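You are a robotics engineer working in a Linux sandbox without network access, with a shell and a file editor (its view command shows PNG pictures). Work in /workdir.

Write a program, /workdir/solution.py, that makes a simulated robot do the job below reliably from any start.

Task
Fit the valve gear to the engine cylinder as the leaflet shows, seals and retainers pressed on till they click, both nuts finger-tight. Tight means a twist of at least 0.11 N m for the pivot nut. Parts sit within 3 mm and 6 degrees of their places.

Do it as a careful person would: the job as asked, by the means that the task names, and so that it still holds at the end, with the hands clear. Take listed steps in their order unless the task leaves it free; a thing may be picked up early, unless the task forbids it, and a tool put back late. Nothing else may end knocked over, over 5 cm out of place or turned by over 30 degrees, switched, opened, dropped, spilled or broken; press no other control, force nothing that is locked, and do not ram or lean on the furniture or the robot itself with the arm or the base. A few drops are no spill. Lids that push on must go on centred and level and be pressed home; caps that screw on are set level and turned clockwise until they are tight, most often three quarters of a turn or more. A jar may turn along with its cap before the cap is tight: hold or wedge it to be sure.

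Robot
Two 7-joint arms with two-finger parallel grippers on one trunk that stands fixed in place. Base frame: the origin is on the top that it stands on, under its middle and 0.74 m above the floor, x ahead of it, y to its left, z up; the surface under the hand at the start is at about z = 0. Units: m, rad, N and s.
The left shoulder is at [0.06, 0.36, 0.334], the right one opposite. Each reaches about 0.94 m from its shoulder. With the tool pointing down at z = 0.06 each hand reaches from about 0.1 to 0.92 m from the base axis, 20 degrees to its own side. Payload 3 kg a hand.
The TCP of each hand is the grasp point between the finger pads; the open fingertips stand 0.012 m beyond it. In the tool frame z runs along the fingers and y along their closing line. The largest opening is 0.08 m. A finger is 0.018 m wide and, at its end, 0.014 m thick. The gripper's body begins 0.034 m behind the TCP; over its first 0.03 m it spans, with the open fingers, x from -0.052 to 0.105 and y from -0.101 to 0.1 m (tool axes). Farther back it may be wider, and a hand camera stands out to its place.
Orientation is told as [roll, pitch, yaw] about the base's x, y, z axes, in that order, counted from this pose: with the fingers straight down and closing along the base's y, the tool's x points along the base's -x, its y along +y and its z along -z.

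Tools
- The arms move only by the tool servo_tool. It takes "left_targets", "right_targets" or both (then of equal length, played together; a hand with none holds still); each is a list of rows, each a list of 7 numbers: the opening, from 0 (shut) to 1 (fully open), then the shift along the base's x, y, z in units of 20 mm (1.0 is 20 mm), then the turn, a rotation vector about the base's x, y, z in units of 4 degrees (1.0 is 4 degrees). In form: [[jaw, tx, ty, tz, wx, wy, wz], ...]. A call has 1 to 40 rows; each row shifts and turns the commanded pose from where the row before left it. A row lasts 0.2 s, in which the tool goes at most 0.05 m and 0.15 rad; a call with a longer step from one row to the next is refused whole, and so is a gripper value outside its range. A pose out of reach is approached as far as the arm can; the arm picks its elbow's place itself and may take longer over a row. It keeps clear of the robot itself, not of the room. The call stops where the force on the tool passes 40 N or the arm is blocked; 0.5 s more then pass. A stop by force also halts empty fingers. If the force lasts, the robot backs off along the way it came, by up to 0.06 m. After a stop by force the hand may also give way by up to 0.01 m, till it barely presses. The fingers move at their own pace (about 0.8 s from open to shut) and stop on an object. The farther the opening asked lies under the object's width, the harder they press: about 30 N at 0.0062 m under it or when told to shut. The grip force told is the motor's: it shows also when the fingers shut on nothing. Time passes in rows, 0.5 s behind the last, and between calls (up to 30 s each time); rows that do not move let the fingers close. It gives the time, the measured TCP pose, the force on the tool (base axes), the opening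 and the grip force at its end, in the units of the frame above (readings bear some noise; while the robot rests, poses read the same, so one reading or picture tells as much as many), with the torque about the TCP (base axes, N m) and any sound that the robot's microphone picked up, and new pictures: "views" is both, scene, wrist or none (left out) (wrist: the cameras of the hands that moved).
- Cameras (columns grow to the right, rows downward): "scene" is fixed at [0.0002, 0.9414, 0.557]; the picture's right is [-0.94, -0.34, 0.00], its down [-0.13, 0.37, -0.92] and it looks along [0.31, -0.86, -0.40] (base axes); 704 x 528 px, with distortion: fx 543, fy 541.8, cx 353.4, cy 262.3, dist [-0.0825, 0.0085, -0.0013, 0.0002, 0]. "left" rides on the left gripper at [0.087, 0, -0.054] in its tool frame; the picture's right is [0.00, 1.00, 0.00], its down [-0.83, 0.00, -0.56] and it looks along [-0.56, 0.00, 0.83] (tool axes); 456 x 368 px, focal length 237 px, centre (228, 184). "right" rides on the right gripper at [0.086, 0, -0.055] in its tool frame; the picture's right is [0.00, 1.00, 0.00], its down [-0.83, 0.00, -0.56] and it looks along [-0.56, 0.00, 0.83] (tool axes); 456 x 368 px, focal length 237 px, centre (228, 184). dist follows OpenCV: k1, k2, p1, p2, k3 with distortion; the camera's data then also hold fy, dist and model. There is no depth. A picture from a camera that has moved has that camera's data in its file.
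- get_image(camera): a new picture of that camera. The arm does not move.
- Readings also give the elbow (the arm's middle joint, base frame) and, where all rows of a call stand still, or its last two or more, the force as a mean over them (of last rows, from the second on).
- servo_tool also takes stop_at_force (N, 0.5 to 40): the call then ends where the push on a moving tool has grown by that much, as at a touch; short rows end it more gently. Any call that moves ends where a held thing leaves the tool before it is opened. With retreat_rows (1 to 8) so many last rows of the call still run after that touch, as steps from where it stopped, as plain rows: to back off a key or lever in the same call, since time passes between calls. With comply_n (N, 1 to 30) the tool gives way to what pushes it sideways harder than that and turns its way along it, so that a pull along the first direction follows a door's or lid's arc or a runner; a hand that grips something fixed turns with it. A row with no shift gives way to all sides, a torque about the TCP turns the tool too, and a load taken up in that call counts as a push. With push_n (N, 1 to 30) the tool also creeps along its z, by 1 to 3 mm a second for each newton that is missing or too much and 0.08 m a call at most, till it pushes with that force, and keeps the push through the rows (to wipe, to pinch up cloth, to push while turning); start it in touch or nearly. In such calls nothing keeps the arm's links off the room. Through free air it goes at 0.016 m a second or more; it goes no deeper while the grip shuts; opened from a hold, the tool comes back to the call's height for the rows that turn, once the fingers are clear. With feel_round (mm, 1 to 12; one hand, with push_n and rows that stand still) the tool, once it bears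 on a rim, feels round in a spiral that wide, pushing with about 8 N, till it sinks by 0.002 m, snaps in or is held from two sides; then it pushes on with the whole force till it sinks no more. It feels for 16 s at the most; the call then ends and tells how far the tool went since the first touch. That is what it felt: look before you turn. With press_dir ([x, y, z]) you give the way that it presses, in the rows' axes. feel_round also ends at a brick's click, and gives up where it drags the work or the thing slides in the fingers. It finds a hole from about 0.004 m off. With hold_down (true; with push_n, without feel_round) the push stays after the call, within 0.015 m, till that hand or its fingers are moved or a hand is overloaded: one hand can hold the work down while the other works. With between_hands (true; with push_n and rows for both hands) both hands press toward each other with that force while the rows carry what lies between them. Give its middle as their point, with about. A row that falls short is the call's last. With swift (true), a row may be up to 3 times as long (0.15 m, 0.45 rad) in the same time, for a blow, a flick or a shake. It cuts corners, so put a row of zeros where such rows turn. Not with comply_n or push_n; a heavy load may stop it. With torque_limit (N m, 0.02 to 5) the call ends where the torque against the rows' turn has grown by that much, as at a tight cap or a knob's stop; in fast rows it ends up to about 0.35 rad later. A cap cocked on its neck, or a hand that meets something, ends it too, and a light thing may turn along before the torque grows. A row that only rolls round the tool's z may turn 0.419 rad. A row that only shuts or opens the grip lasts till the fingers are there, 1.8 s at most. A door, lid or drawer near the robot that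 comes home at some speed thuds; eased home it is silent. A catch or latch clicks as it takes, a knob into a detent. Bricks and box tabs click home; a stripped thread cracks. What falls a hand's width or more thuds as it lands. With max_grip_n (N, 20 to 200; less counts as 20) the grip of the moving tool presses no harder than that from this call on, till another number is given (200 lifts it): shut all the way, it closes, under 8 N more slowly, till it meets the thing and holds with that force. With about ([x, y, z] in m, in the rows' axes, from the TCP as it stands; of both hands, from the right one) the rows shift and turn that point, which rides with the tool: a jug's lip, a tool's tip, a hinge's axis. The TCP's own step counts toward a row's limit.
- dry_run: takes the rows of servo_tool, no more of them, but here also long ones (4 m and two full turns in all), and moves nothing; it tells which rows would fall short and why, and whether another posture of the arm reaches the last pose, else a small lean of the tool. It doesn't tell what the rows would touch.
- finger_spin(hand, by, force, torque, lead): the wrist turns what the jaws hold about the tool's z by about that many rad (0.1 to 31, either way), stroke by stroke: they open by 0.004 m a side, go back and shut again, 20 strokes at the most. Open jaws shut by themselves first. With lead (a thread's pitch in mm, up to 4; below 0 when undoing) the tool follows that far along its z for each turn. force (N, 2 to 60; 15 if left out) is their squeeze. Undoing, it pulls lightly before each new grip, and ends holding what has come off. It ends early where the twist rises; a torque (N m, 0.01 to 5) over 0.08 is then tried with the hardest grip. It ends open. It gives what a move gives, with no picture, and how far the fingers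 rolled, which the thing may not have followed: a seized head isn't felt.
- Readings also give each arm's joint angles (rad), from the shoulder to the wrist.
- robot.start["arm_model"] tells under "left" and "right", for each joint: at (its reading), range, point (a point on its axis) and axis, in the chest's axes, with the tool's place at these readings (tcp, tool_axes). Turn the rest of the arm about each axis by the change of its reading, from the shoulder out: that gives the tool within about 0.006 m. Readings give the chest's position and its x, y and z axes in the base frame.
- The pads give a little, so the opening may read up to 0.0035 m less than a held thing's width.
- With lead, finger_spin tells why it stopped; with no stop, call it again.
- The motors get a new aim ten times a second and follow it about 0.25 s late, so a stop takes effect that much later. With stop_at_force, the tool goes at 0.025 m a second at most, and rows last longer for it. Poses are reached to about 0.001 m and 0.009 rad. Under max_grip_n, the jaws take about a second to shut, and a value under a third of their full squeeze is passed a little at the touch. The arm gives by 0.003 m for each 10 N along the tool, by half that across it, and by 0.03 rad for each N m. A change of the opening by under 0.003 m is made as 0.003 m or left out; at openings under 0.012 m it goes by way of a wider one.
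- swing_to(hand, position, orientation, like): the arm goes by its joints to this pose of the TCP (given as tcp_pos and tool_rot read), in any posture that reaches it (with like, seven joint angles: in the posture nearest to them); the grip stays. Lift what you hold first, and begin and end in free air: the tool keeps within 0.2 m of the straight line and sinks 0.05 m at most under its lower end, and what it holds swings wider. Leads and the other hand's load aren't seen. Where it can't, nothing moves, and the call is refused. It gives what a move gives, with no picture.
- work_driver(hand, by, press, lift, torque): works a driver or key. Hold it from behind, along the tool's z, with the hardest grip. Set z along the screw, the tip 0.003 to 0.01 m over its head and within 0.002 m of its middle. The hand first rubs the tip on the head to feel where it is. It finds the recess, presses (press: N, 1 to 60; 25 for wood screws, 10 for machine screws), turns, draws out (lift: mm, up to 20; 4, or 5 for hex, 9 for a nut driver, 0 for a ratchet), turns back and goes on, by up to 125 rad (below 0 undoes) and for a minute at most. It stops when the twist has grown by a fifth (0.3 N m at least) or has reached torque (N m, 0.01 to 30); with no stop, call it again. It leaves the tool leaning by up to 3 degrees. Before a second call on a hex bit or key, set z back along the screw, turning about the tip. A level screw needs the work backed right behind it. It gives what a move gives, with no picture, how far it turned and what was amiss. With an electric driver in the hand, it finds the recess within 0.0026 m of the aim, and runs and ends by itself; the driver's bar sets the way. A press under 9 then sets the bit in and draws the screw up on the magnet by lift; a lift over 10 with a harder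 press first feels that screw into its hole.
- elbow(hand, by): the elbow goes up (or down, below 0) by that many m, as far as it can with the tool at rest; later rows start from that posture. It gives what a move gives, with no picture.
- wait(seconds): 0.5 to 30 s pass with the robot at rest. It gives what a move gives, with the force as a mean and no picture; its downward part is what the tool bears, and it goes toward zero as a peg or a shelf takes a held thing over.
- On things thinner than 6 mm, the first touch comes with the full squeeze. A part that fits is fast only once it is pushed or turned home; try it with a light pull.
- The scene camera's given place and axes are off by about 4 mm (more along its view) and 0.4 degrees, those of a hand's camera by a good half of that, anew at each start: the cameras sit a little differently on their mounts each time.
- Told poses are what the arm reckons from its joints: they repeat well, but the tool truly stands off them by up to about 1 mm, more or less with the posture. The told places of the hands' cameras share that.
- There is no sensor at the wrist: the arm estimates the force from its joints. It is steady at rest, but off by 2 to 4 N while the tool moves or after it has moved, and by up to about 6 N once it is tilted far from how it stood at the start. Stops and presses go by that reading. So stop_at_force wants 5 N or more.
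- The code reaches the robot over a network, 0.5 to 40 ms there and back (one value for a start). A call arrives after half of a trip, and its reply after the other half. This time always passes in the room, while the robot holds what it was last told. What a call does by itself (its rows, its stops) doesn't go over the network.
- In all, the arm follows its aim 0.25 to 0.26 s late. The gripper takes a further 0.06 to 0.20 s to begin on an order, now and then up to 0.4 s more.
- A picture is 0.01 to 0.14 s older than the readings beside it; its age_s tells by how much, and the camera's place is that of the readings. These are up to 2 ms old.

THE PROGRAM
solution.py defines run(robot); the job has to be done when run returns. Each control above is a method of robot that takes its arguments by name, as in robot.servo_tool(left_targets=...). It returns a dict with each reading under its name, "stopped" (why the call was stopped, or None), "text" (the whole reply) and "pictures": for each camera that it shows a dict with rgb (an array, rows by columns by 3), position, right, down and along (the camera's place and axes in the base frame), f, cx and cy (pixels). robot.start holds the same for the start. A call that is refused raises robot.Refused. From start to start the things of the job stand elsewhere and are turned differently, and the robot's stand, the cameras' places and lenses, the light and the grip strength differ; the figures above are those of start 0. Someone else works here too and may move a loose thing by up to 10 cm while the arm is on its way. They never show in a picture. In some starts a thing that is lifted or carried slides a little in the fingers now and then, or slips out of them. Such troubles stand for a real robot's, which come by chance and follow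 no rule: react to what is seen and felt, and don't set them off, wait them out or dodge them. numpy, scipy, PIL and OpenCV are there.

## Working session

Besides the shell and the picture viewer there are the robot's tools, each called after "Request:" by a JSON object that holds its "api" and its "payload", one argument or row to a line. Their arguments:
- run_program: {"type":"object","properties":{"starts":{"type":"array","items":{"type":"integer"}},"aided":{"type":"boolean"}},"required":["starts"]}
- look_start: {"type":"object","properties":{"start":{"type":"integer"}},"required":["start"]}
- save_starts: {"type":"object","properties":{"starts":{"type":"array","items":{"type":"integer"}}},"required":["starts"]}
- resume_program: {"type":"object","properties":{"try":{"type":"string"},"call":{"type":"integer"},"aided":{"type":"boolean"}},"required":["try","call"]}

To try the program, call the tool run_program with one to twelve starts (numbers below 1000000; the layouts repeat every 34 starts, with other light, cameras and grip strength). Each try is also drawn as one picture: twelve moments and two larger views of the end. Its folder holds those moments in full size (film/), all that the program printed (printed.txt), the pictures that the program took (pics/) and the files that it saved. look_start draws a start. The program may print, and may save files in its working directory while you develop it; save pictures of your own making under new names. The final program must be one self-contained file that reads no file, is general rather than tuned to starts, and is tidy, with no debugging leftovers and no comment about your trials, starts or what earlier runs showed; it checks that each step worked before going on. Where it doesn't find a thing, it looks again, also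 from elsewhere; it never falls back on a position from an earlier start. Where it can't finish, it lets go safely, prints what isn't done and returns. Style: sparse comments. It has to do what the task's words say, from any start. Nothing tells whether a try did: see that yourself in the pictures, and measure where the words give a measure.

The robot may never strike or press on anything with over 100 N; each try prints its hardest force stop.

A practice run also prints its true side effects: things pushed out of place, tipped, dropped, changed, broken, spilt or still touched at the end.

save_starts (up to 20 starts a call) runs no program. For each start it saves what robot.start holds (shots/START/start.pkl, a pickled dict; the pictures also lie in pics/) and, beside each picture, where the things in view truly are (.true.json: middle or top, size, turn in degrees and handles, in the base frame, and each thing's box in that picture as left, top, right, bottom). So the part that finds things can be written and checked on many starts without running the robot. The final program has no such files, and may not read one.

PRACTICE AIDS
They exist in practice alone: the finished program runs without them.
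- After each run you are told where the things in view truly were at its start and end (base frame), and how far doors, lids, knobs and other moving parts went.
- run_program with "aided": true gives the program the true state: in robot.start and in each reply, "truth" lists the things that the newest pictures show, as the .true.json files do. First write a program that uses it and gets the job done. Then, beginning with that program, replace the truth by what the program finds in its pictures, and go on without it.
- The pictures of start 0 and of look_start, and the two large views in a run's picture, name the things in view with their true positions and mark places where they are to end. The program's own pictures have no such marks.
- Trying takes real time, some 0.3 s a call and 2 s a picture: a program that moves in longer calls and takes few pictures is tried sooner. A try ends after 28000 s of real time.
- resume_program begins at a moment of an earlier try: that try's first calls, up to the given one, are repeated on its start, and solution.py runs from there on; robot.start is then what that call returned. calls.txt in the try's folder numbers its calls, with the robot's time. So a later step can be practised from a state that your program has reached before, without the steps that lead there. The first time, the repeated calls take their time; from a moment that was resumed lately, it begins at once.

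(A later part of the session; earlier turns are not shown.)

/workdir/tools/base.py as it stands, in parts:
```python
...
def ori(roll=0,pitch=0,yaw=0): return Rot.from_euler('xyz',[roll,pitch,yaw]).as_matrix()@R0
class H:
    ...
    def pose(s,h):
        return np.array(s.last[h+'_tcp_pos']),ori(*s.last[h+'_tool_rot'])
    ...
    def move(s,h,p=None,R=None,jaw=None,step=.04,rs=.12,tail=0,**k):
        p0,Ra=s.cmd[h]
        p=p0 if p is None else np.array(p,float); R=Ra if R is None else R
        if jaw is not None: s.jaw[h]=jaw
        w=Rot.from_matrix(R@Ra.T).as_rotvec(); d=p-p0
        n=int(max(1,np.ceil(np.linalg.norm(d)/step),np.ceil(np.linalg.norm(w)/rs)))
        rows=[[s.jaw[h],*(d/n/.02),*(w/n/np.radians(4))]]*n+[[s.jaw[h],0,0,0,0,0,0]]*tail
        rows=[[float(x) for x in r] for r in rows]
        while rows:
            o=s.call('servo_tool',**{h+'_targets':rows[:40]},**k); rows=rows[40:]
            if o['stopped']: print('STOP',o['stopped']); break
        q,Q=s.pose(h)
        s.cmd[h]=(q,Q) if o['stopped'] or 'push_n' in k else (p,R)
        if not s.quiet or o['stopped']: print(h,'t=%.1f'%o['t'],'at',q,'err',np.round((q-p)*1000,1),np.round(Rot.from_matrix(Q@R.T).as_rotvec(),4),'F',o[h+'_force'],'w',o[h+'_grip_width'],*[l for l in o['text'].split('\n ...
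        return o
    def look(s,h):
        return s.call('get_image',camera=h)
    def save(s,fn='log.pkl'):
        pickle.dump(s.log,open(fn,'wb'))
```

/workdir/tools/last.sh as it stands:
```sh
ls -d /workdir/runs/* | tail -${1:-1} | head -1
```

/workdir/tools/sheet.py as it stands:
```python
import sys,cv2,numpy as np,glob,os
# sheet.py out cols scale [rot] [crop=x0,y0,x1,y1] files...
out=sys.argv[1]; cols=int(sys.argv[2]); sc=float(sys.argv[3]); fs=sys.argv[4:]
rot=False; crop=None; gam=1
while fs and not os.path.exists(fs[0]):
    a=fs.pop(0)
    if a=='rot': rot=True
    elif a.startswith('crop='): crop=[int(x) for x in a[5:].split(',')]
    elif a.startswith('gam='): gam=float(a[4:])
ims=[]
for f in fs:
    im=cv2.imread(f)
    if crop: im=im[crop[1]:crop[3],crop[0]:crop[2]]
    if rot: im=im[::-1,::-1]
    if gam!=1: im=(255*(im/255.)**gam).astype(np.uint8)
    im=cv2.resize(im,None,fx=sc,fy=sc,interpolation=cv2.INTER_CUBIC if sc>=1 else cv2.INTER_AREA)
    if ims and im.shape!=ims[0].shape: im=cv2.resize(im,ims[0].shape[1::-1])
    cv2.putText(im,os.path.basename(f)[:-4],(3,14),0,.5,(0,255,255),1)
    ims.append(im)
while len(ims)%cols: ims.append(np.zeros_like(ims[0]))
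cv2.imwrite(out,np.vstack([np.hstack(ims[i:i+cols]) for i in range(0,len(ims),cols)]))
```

Request:
{"api": "run_program", "payload": {
  "starts": [0]
}}

```text
start 0: the program ran to its end; ended at 68 s after 33 calls; force stops 0; side effects: none; picture: runs/006_start0/film.png
truly, at the start (base frame, m): valve spring middle [0.284, 0.213, 0.017], turned -29.0 degrees; push rod middle [0.42, -0.096, 0.071], turned -90.0 degrees; rocker arm middle [0.209, 0.189, 0.007], turned 110.0 degrees; valve spring middle [0.458, 0.091, 0.017], turned 137.0 degrees; push rod middle [0.42, -0.144, 0.071], turned -90.0 degrees; rocker arm middle [0.285, -0.171, 0.007], turned -77.0 degrees; spring retainer middle [0.387, 0.339, 0.005], turned 29.0 degrees; pivot nut middle [0.397, -0.223, 0.008], turned 70.0 degrees; valve stem seal middle [0.444, 0.185, 0.006], turned 10.0 degrees; spring retainer middle [0.279, 0.166, 0.005], turned 3.0 degrees; pivot nut middle [0.61, -0.07, 0.008], turned 98.0 degrees; leaflet middle [0.607, 0.227, 0.133], turned -89.0 degrees
truly, at the end (base frame, m): valve spring middle [0.284, 0.213, 0.017], turned -29.0 degrees; push rod middle [0.42, -0.096, 0.071], turned -90.0 degrees; rocker arm middle [0.209, 0.189, 0.007], turned 110.0 degrees; valve spring middle [0.458, 0.091, 0.017], turned 137.0 degrees; push rod middle [0.42, -0.144, 0.071], turned -90.0 degrees; rocker arm middle [0.285, -0.171, 0.007], turned -77.0 degrees; spring retainer middle [0.387, 0.339, 0.005], turned 29.0 degrees; pivot nut middle [0.397, -0.223, 0.008], turned 70.0 degrees; valve stem seal middle [0.444, 0.185, 0.006], turned 10.0 degrees; spring retainer middle [0.279, 0.166, 0.005], turned 3.0 degrees; pivot nut middle [0.61, -0.07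, 0.008], turned 98.0 degrees; input shaft middle [0.425, -0.375, 0.052], turned -90.0 degrees; dowel pin middle [0.372, -0.375, 0.023], turned -90.0 degrees; idler shaft middle [0.425, -0.435, 0.033], turned -90.0 degrees; dowel pin middle [0.372, -0.43, 0.023], turned -90.0 degrees; output gear middle [0.425, -0.493, 0.05], turned -90.0 degrees
STOP stopped in row 28 (left hand): the force on the tool changed by as much as was asked; the commanded pose now lies on the row's line, as far along as the tool got
left t=34.0 at [0.3255 0.059  0.1401] err [-4.5  0.   0.1] [ 0.    -0.002  0.004] F [0.7, -0.3, 1.1] w 0.048
STOP stopped in row 27 (left hand): the force on the tool changed by as much as was asked; the commanded pose now lies on the row's line, as far along as the tool got
left t=41.9 at [0.318  0.0594 0.1229] err [-12.    0.4   0.9] [ 0.    -0.002 -0.001] F [0.1, 0.5, 0.5] w 0.048
STOP stopped in row 18 (left hand): the force on the tool changed by as much as was asked; the commanded pose now lies on the row's line, as far along as the tool got
left t=47.9 at [0.2841 0.0588 0.1145] err [-45.9  -0.2  -0.5] [-0.     0.002  0.   ] F [1.5, -1.2, 2.8] w 0.048
STOP stopped in row 16 (left hand): the force on the tool changed by as much as was asked; the commanded pose now lies on the row's line, as far along as the tool got
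left t=53.9 at [0.2759 0.0588 0.0701] err [-4.1 -0.2  0.1] [ 0.    -0.001 -0.001] F [-0.2, -1.2, 0.2] w 0.048
STOP stopped in row 8 (left hand): the force on the tool changed by as much as was asked; the commanded pose now lies on the row's line, as far along as the tool got
left t=57.5 at [0.2412 0.0593 0.0605] err [-38.8   0.3   0.5] [-0.002 -0.    -0.   ] F [0.3, -2.0, 1.1] w 0.048
t: 57.5
left_tcp_pos: [0.2412, 0.0593, 0.0605]
left_tool_rot: [-0.002, -0.003, 0.002]
left_force: [0.3, -2.0, 1.1]
left_wrist_torque: [0.11, -0.07, -0.09]
left_grip_width: 0.048
left_gripper_force: 0.
STOP stopped in row 8 (left hand): the force on the tool changed by as much as was asked; the commanded pose now lies on the row's line, as far along as the tool got
left t=61.0 at [0.2414 0.0592 0.0398] err [-38.6   0.2  -0.2] [0.002 0.    0.   ] F [1.3, -1.2, -0.8] w 0.048
STOP stopped in row 8 (left hand): the force on the tool changed by as much as was asked; the commanded pose now lies on the row's line, as far along as the tool got
left t=64.6 at [0.2414 0.0587 0.0243] err [-38.6  -0.3  -0.7] [0. 0. 0.] F [1.4, -0.5, 1.1] w 0.048
```

```bash
cd /workdir; d=$(tools/last.sh); python3 tools/sheet.py v/a.png 2 2 rot $(ls $d/pics/*_right.png | tail -3)
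```

```text
(no output)
```

View /workdir/v/a.png

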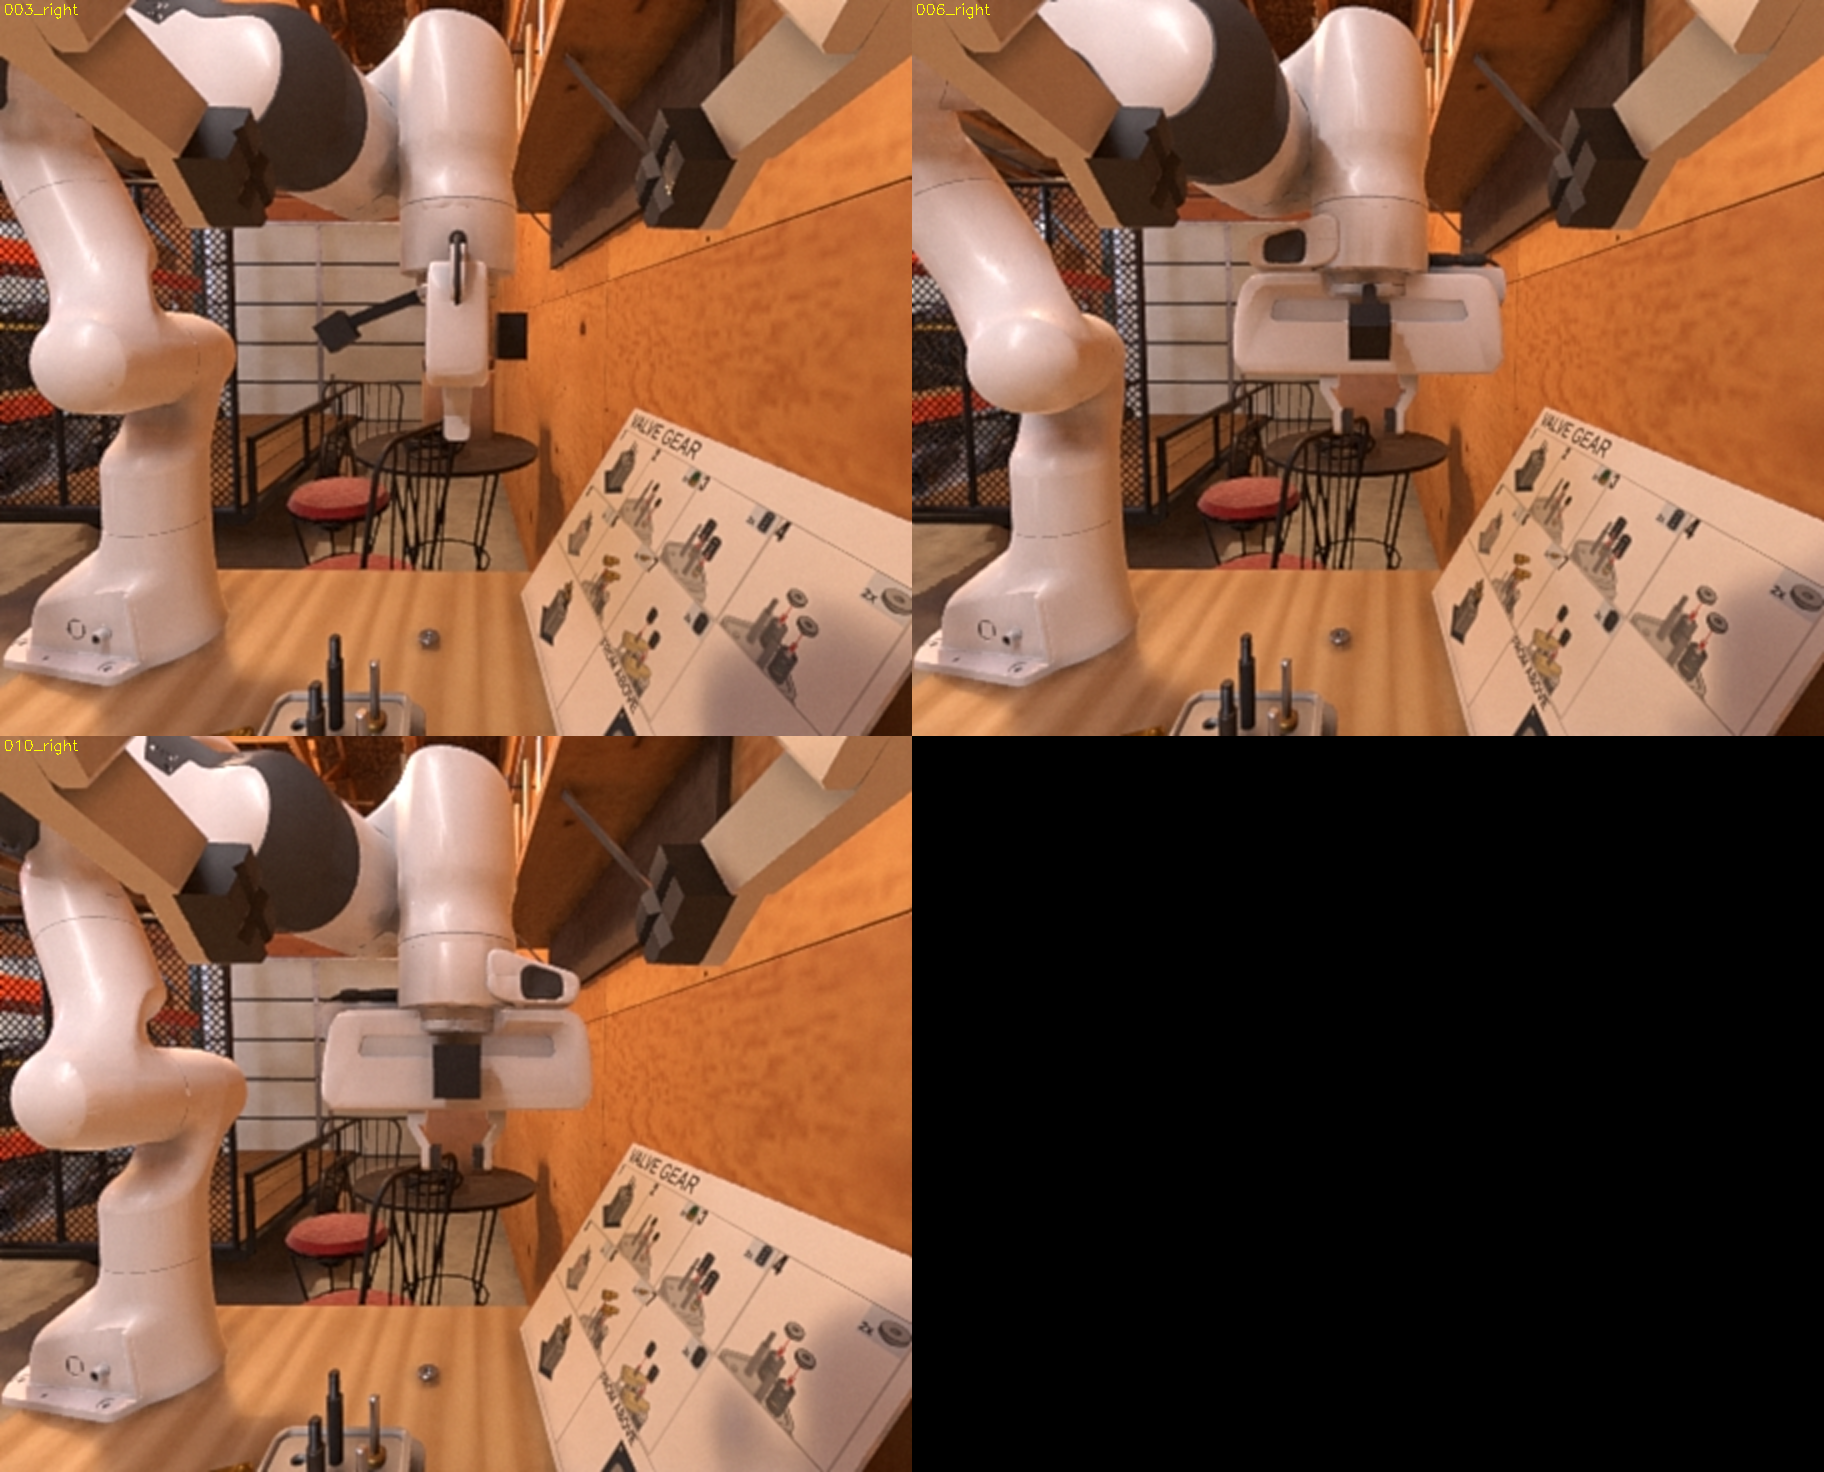

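```bash
cd /workdir; cat > tools/ov0.py <<'E'
import json,numpy as np,cv2
from scipy.spatial.transform import Rotation as Rot
m=np.array([-0.00086908,0.00357676,0.00200854,-0.00319354,0.00232319,0.00178536])
def cam(run,k,h='left'):
    c=json.load(open(f'runs/{run}/pics/{k}_{h}.json')); R=np.array([c['right'],c['down'],c['along']]).T
    return np.array(c['position'])+R@m[:3],R@Rot.from_rotvec(m[3:]).as_matrix(),c
def proj(C,X):
    q=(np.asarray(X)-C[0])@C[1]; return C[2]['f']*q[...,:2]/q[...,2:]+[228,184]
def tri(*obs):
    A=np.zeros((3,3));b=np.zeros(3)
    for C,uv in obs:
        d=C[1]@np.r_[(np.array(uv)-[228,184])/C[2]['f'],1]; d/=np.linalg.norm(d); M=np.eye(3)-np.outer(d,d); A+=M; b+=M@C[0]
    return np.linalg.solve(A,b)
def plane(C,uv,z):
    d=C[1]@np.r_[(np.array(uv)-[228,184])/C[2]['f'],1]; return C[0]+d*(z-C[0][2])/d[2]
if __name__=='__main__':
    r='004_start0'; a,b=cam(r,'013'),cam(r,'014'); A=lambda u,v:(a,(u/2,v/2)); B=lambda u,v:(b,((u-912)/2,v/2))
    np.set_printoptions(precision=4,suppress=True)
    print('holder',tri(A(152,342),B(1072,371)),tri(A(165,429),B(1081,472)),tri(A(115,388),B(1043,422)),plane(a,(86,153.5),0),plane(a,(101,195.5),0))
    c4,c6,c7,c10=[cam(r,k) for k in('004','006','007','010')]
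    f=lambda u,v:(456-u/2,368-v/2)
    print('leaflet foot',plane(c10,f(266,1311-736),0),plane(c7,f(1572-912,1305-736),0))
    print('leaflet panel corner',tri((c6,f(1378-912,212)),(c7,f(1378-912,783-736))),tri((c4,f(457,214)),(c10,f(457,779-736))),tri((c4,f(459,573)),(c10,f(459,1140-736))))
    E=np.array([.3394,.0798,0]); ims=[]
    def circ(x,y,z,r): t=np.linspace(0,6.2832,40); return np.c_[x+r*np.cos(t),y+r*np.sin(t),z+0*t]
    def rect(x0,x1,y,z): return np.array([[x0,-y,z],[x1,-y,z],[x1,y,z],[x0,y,z],[x0,-y,z]])
    L=[rect(-.065,.065,.07,.01),rect(-.047,.047,.049,.11),rect(-.025,.055,.056,.092)]
    for y in(-.021,.021):
        L+=[circ(-.025,y,.105,.0055),circ(-.025,y,.103,.0035),circ(0,y,.105,.005),circ(0,y,.149,.005),circ(0,y,.165,.004),circ(.025,y,.149,.0028),circ(.025,y,.110,.0075),circ(.025,y,.105,.0075)]
    for r,k in(('004_start0','013'),('004_start0','014'),('004_start0','017'),('005_start0','042')):
        C=cam(r,k); im=cv2.imread(f'runs/{r}/pics/{k}_left.png')
        c=proj(C,E+[0,0,.12]).astype(int); x0=max(0,c[0]-110); y0=max(0,c[1]-110)
        im=cv2.resize(im[y0:y0+220,x0:x0+220],None,fx=4,fy=4,interpolation=cv2.INTER_CUBIC)
        for l in L: cv2.polylines(im,[np.int32((proj(C,l+E)-[x0,y0])*4*8)],False,(0,255,0),1,cv2.LINE_AA,3)
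        ims.append(im)
    cv2.imwrite('v/a.png',np.vstack([np.hstack(ims[:2]),np.hstack(ims[2:])]))
E
python3 tools/ov0.py
```

```text
holder [ 0.3908 -0.0704  0.0408] [ 0.4482 -0.076   0.0412] [ 0.4189 -0.094   0.0416] [ 0.3915 -0.0755  0.    ] [ 0.452  -0.0762  0.    ]
leaflet foot [0.5115 0.4384 0.    ] [0.5163 0.0129 0.    ]
leaflet panel corner [0.6471 0.1258 0.2385] [0.6434 0.3285 0.2394] [0.5562 0.328  0.0897]
```

View /workdir/v/a.png

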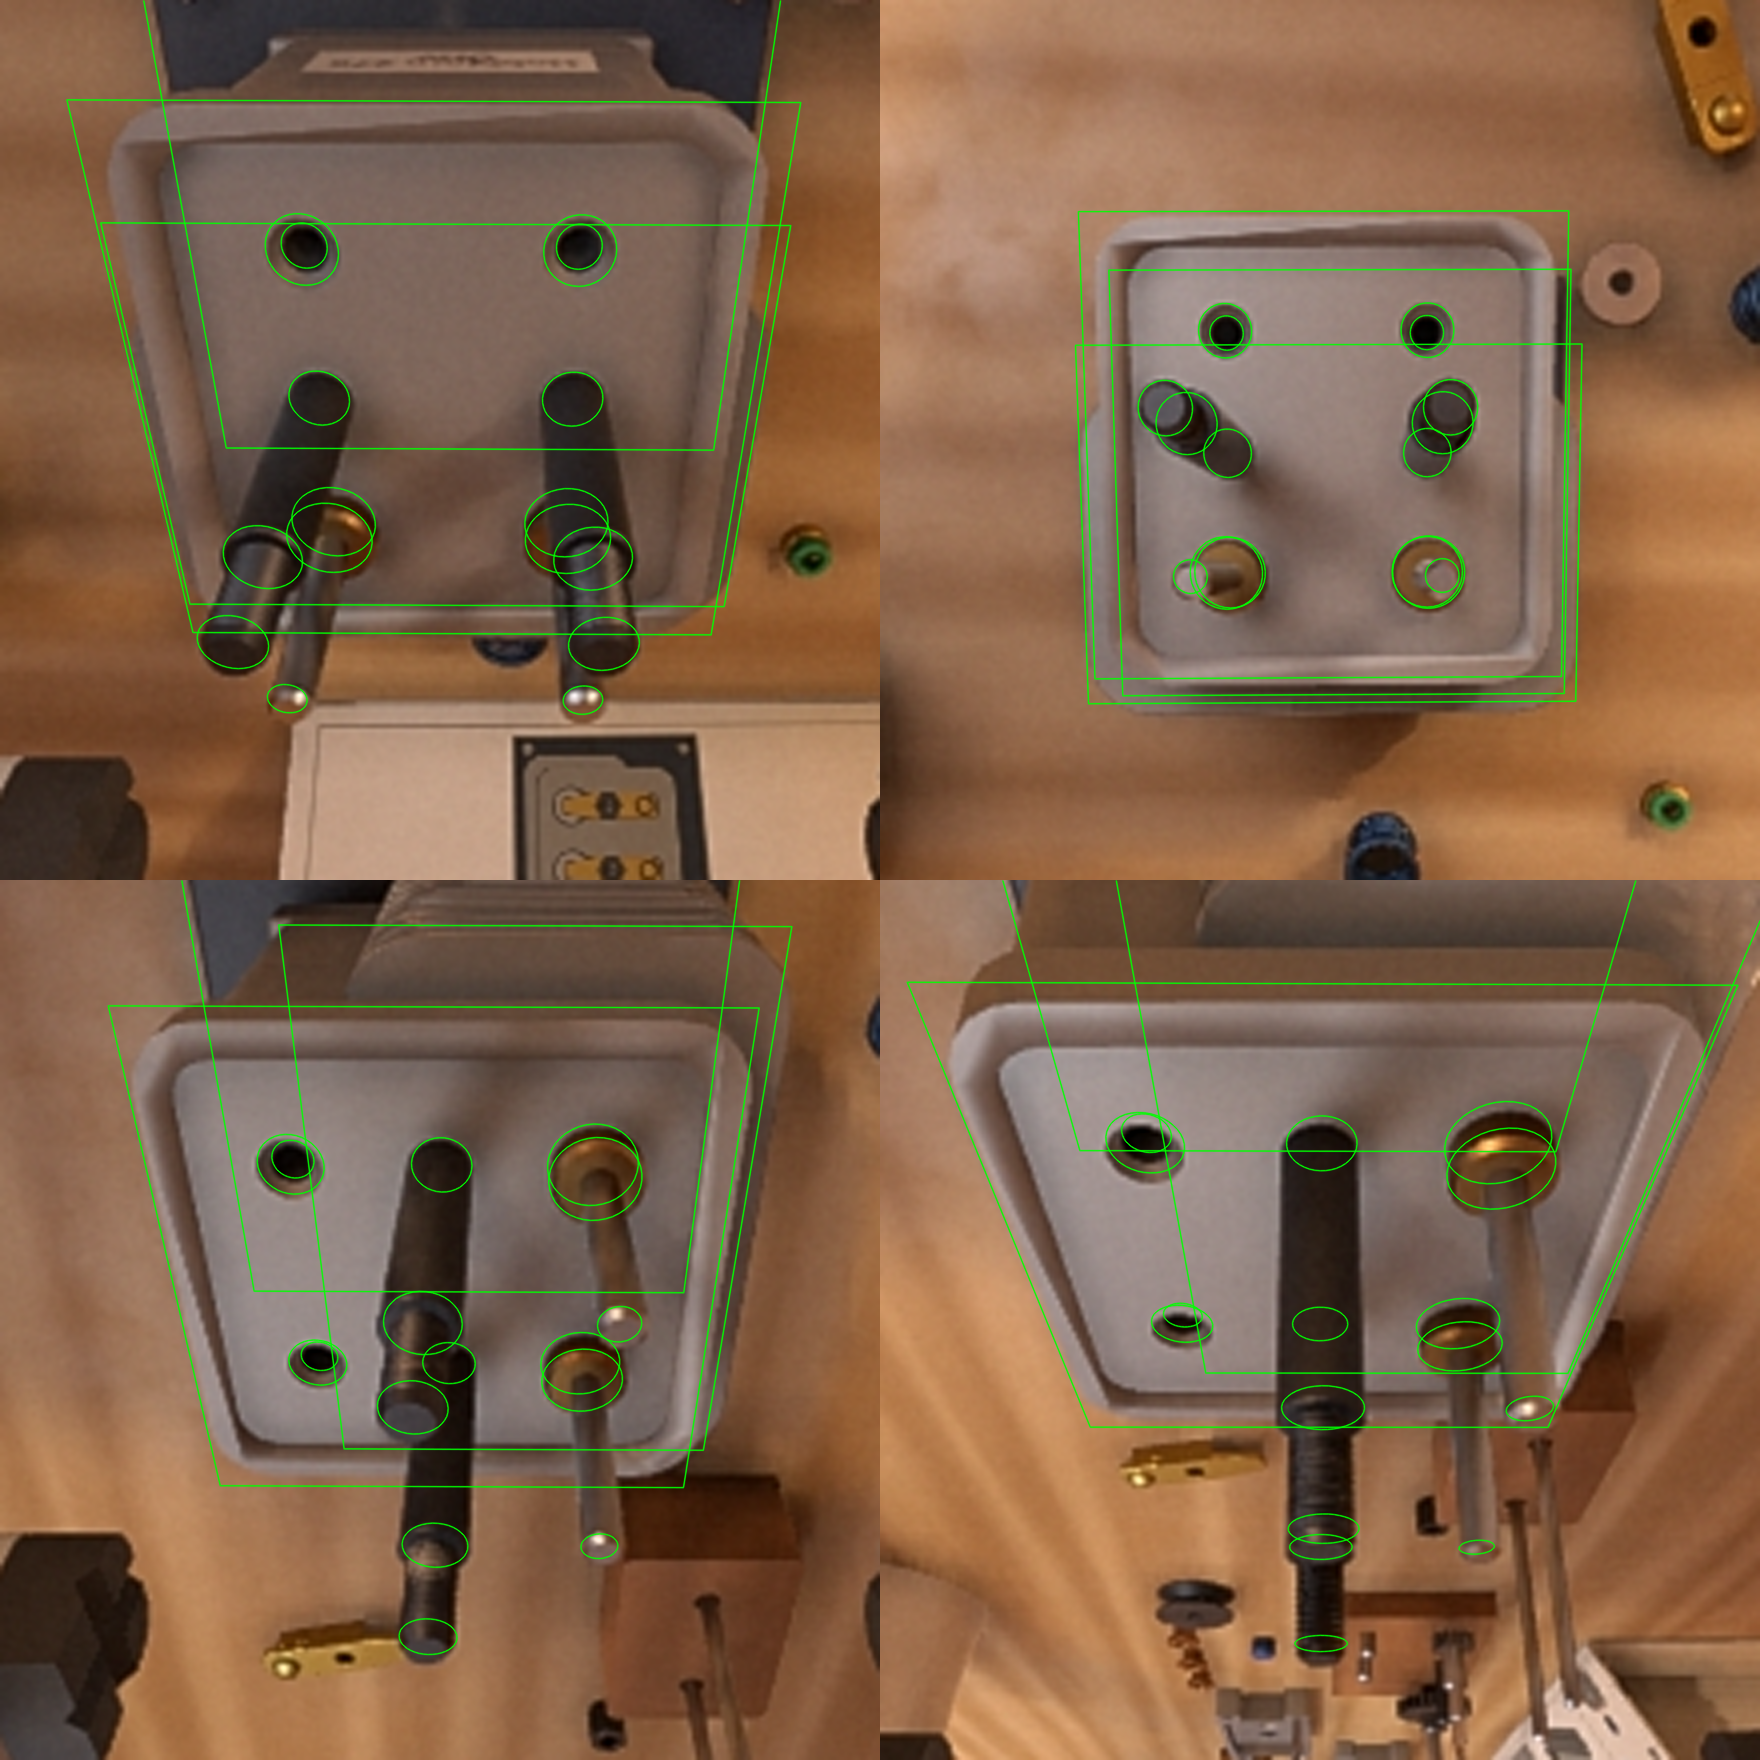

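```bash
cd /workdir; python3 - <<'E'
s=open('tools/base.py').read()
s=s.replace("print('STOP',o['stopped'])","print('STOP',o['stopped'][:70])")
s=s.replace("if 'sound' in l or 'click' in l]","if not l.startswith(('t:','left_','right_','chest','left joints','right joints','stopped'))]")
s+='''    def fine(s,h,p,R,tol=.0003,**k):
        p=np.array(p); q0=s.quiet; s.quiet=True
        s.move(h,p,R,tail=1)
        for i in range(6):
            e=s.pose(h)[0]-p
            if np.hypot(*e[:2])<tol: break
            s.move(h,s.cmd[h][0]-np.r_[e[:2],0]*.8,R,tail=1)
        s.quiet=q0
        print('fine',i,np.round(e*1000,1))
'''
open('tools/base.py','w').write(s)
E
cat > /tmp/body.py <<'E'
E=np.array([.3394,.0798,0])
def run(robot):
    h=H(robot); L='left'; D=ori(0,0,0)
    def pick(x,y,z,yaw,w,f=40):
        h.quiet=True
        R=ori(0,0,np.radians(yaw))
        h.move(L,[*h.cmd[L][0][:2],.26]); h.move(L,[x,y,.26],R,jaw=(w+.016)/.08)
        h.move(L,[x,y,z+.03]); h.fine(L,[x,y,z],R)
        h.quiet=False
        h.move(L,jaw=0,max_grip_n=f)
        h.quiet=True
        h.move(L,[x,y,.26],views='wrist'); h.quiet=False
    def over(dx,dy,z):
        h.quiet=True; h.move(L,E+[dx,dy,.26],D); h.fine(L,E+[dx,dy,z],D); h.look(L); h.quiet=False
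    def down(z,f,**k): return h.move(L,[*h.cmd[L][0][:2],z],stop_at_force=f,step=.004,**k)
    def rel(w):
        h.move(L,jaw=(w+.005)/.08,tail=2); h.move(L,[*h.cmd[L][0][:2],.2],views='wrist')
    h.move('right',[.35,-.45,.35])
    print('SEAL'); pick(.444,.185,.014,0,.015); over(.025,.021,.151+.003+.014)
    down(.1,6); down(.1,12); down(.1,25,views='wrist'); rel(.015)
    print('SPRING'); pick(.284,.213,.032,-90,.024,25); over(.025,.021,.151+.003+.032)
    down(.12,6,views='wrist'); rel(.024)
    print('RET'); pick(.387,.339,.014,0,.025); over(.025,.021,.151+.003+.014)
    down(.13,6); down(.13,12); down(.13,25,views='wrist'); rel(.025)
    print('ROD'); pick(.42,-.096,.137,0,.006,30); over(-.025,.021,.105+.006+.131)
    down(.14,6,views='wrist'); rel(.006)
    print('ROCKER'); pick(.285,-.171,.015,13,.018); over(0,.021,.167+.003+.015)
    down(.13,6,views='wrist'); rel(.018)
    h.save()
E
cat tools/base.py /tmp/body.py > solution.py
```

```text
(no output)
```

Request:
{"api": "run_program", "payload": {
  "starts": [0]
}}

```text
start 0: the program ran to its end; ended at 135 s after 113 calls; force stops 0; side effects: none; picture: runs/007_start0/film.png
truly, at the start (base frame, m): valve spring middle [0.284, 0.213, 0.017], turned -29.0 degrees; push rod middle [0.42, -0.096, 0.071], turned -90.0 degrees; rocker arm middle [0.209, 0.189, 0.007], turned 110.0 degrees; valve spring middle [0.458, 0.091, 0.017], turned 137.0 degrees; push rod middle [0.42, -0.144, 0.071], turned -90.0 degrees; rocker arm middle [0.285, -0.171, 0.007], turned -77.0 degrees; spring retainer middle [0.387, 0.339, 0.005], turned 29.0 degrees; pivot nut middle [0.397, -0.223, 0.008], turned 70.0 degrees; valve stem seal middle [0.444, 0.185, 0.006], turned 10.0 degrees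; spring retainer middle [0.279, 0.166, 0.005], turned 3.0 degrees; pivot nut middle [0.61, -0.07, 0.008], turned 98.0 degrees; leaflet middle [0.607, 0.227, 0.133], turned -89.0 degrees
truly, at the end (base frame, m): valve spring middle [0.364, 0.252, 0.017], turned -29.0 degrees; push rod middle [0.318, 0.084, 0.11], turned -98.0 degrees; rocker arm middle [0.209, 0.189, 0.007], turned 110.0 degrees; valve spring middle [0.458, 0.091, 0.017], turned 137.0 degrees; push rod middle [0.42, -0.144, 0.071], turned -90.0 degrees; rocker arm middle [0.34, 0.101, 0.152], turned -89.0 degrees; spring retainer middle [0.363, 0.101, 0.151], turned 32.0 degrees; pivot nut middle [0.397, -0.223, 0.008], turned 70.0 degrees; valve stem seal middle [0.366, 0.101, 0.117], turned 11.0 degrees; spring retainer middle [0.279, 0.166, 0.005], turned 3.0 degrees; pivot nut middle [0.61, -0.07, 0.008], turned 98.0 degrees; leaflet middle [0.607, 0.227, 0.133], turned -89.0 degrees; output gear middle [0.425, -0.493, 0.05], turned -90.0 degrees; idler shaft middle [0.425, -0.435, 0.033], turned -90.0 degrees; input shaft middle [0.425, -0.375, 0.052], turned -90.0 degrees; dowel pin middle [0.372, -0.43, 0.023], turned -90.0 degrees
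.     -0.0032] F [1.1, -0.7, -0.2] w 0.0
fine 2 [0.2 0.  1. ]
STOP stopped in row 8 (left hand): the force on the tool changed by as much
left t=57.6 at [0.3649 0.1007 0.1624] err [-2.5 -0.3 42.4] [ 0.     0.004 -0.003] F [1.0, -1.6, 1.2] w 0.0
left t=59.3 at [0.3649 0.1007 0.1624] err [0. 0. 0.] [0. 0. 0.] F [1.6, -1.7, 0.4] w 0.029
left t=60.0 at [0.3646 0.101  0.2   ] err [-0.3  0.3  0. ] [-0.    -0.002 -0.   ] F [0.3, -0.2, -0.1] w 0.029
RET
fine 2 [0.2 0.  0. ]
left t=68.5 at [0.3872 0.339  0.0139] err [-0.1 -0.2 -0.1] [ 0.002  0.004 -0.003] F [1.4, -1.4, -0.8] w 0.024
fine 5 [ 0.5 -0.1 -0.8]
STOP stopped in row 3 (left hand): the force on the tool changed by as much
left t=80.1 at [0.3641 0.1011 0.1638] err [ 0.4  0.1 33.8] [ 0.     0.004 -0.003] F [-0.2, -0.6, 1.5] w 0.024
STOP stopped in row 2 (left hand): the force on the tool changed by as much
left t=81.2 at [0.3642 0.101  0.1638] err [ 0.1 -0.1 33.8] [0. 0. 0.] F [1.3, -2.9, 1.3] w 0.024
STOP stopped in row 6 (left hand): the force on the tool changed by as much
left t=82.8 at [0.3642 0.1007 0.1551] err [ 0.  -0.3 25.1] [ 0.002 -0.    -0.   ] F [1.8, -0.4, -0.8] w 0.024
left t=84.2 at [0.3637 0.1013 0.1557] err [-0.5  0.6  0.6] [-0.002  0.     0.   ] F [2.1, 0.4, 0.4] w 0.03
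left t=85.1 at [0.3637 0.1013 0.2011] err [-0.5  0.6  1.1] [-0.002 -0.002  0.   ] F [0.3, -0.8, -0.6] w 0.03
ROD
fine 5 [ 0.  -0.6  0.6]
left t=96.5 at [ 0.4195 -0.0956  0.1375] err [-0.6  0.1  0.5] [-0.001  0.     0.   ] F [0.7, 0.6, -0.5] w 0.0048
fine 4 [0.2 0.1 0.4]
STOP stopped in row 5 (left hand): the force on the tool changed by as much
left t=105.8 at [0.315  0.1002 0.2299] err [ 0.  -1.6 89.9] [-0.009 -0.002 -0.002] F [0.6, -3.1, -1.8] w 0.0051
left t=107.3 at [0.3142 0.102  0.2298] err [-0.8  1.8 -0.1] [0.009 0.003 0.009] F [0.7, -2.0, -0.4] w 0.0111
left t=108.1 at [0.3144 0.1021 0.1994] err [-0.6  1.9 -0.6] [0.009 0.003 0.009] F [1.3, -0.8, 2.7] w 0.0111
ROCKER
fine 5 [ 0.  -1.  -0.8]
left t=120.2 at [ 0.2851 -0.1707  0.0144] err [-0.5  2.  -0.6] [0.0088 0.002  0.0051] F [1.4, -0.1, 0.5] w 0.0174
fine 5 [ 0.3  0.2 -0.4]
STOP stopped in row 6 (left hand): the force on the tool changed by as much
left t=132.5 at [0.3397 0.101  0.1691] err [-0.   1.5 39.1] [ 0.007 -0.003  0.004] F [2.1, -0.8, -1.1] w 0.0174
left t=133.8 at [0.3388 0.1006 0.1692] err [-0.9 -0.4  0.1] [0. 0. 0.] F [2.6, 0.9, -0.7] w 0.0234
left t=134.6 at [0.3391 0.1006 0.2001] err [-0.6 -0.4  0.1] [ 0.    -0.002 -0.   ] F [1.9, -1.3, 1.3] w 0.0234
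```

```bash
cd /workdir; d=$(tools/last.sh); head -c 2200 $d/printed.txt; python3 tools/sheet.py v/a.png 4 2 crop=113,100,343,330 $(ls $d/pics/*_left.png | tail -n +2)
```

```text
right t=4.1 at [ 0.3513 -0.4509  0.3499] err [ 1.3 -0.9 -0.1] [0. 0. 0.] F [0.7, 0.8, -1.2] w 0.08
SEAL
fine 4 [-0.2 -0.1 -0.2]
left t=14.9 at [0.4438 0.1849 0.0138] err [-0.3 -0.3 -0.2] [ 0.    -0.002  0.001] F [0.8, -0.4, 0.6] w 0.0134
fine 5 [ 0.5 -0.2  0. ]
STOP stopped in row 3 (left hand): the force on the tool changed by as much
left t=26.1 at [0.3655 0.1011 0.1625] err [ 1.2 -0.  62.5] [ 0.    -0.002  0.001] F [4.1, -1.1, 0.0] w 0.0134
STOP stopped in row 12 (left hand): the force on the tool changed by as muc
left t=28.9 at [0.3654 0.1009 0.1264] err [-0.1 -0.2 26.4] [ 0.    -0.001  0.001] F [3.6, -0.8, 1.1] w 0.0134
STOP stopped in row 4 (left hand): the force on the tool changed by as much
left t=30.2 at [0.3659 0.101  0.1249] err [ 0.5  0.1 24.9] [ 0.    -0.002 -0.   ] F [6.7, -0.8, -3.4] w 0.0135 heard: snap
left t=31.9 at [0.3659 0.1011 0.1249] err [0.  0.1 0. ] [-0.004 -0.    -0.   ] F [1.9, -0.8, 0.3] w 0.0195
left t=32.8 at [0.3641 0.1007 0.2014] err [-1.8 -0.3  1.4] [-0.005  0.003 -0.004] F [1.7, -1.3, 0.1] w 0.0195
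SPRING
fine 5 [ 0.7 -0.1  1. ]
left t=47.4 at [0.2836 0.2127 0.0328] err [-2.5 -0.6  0.8] [ 0.005  -0.     -0.0032] F [1.1, -0.7, -0.2] w 0.0
fine 2 [0.2 0.  1. ]
STOP stopped in row 8 (left hand): the force on the tool changed by as much
left t=57.6 at [0.3649 0.1007 0.1624] err [-2.5 -0.3 42.4] [ 0.     0.004 -0.003] F [1.0, -1.6, 1.2] w 0.0
left t=59.3 at [0.3649 0.1007 0.1624] err [0. 0. 0.] [0. 0. 0.] F [1.6, -1.7, 0.4] w 0.029
left t=60.0 at [0.3646 0.101  0.2   ] err [-0.3  0.3  0. ] [-0.    -0.002 -0.   ] F [0.3, -0.2, -0.1] w 0.029
RET
fine 2 [0.2 0.  0. ]
left t=68.5 at [0.3872 0.339  0.0139] err [-0.1 -0.2 -0.1] [ 0.002  0.004 -0.003] F [1.4, -1.4, -0.8] w 0.024
fine 5 [ 0.5 -0.1 -0.8]
STOP stopped in row 3 (left hand): the force on the tool changed by as much
left t=80.1 at [0.3641 0.1011 0.1638] err [ 0.4  0.1 33.8] [ 0.     0.004 -0.003] F [-0.2, -0.6, 1.5] w 0.024
STOP stopped in row 2 (left hand): the force on the tool changed by as much
left t=81.2 at [0.3642 0.101  0.1638] err [ 0.1 -0.1 33.8] [0. 0. 0.] F [1.3, -2.9, 1.3] w 0.024
STOP stopped in row 6 (left hand): the force on the tool changed by as much
left t=82
```

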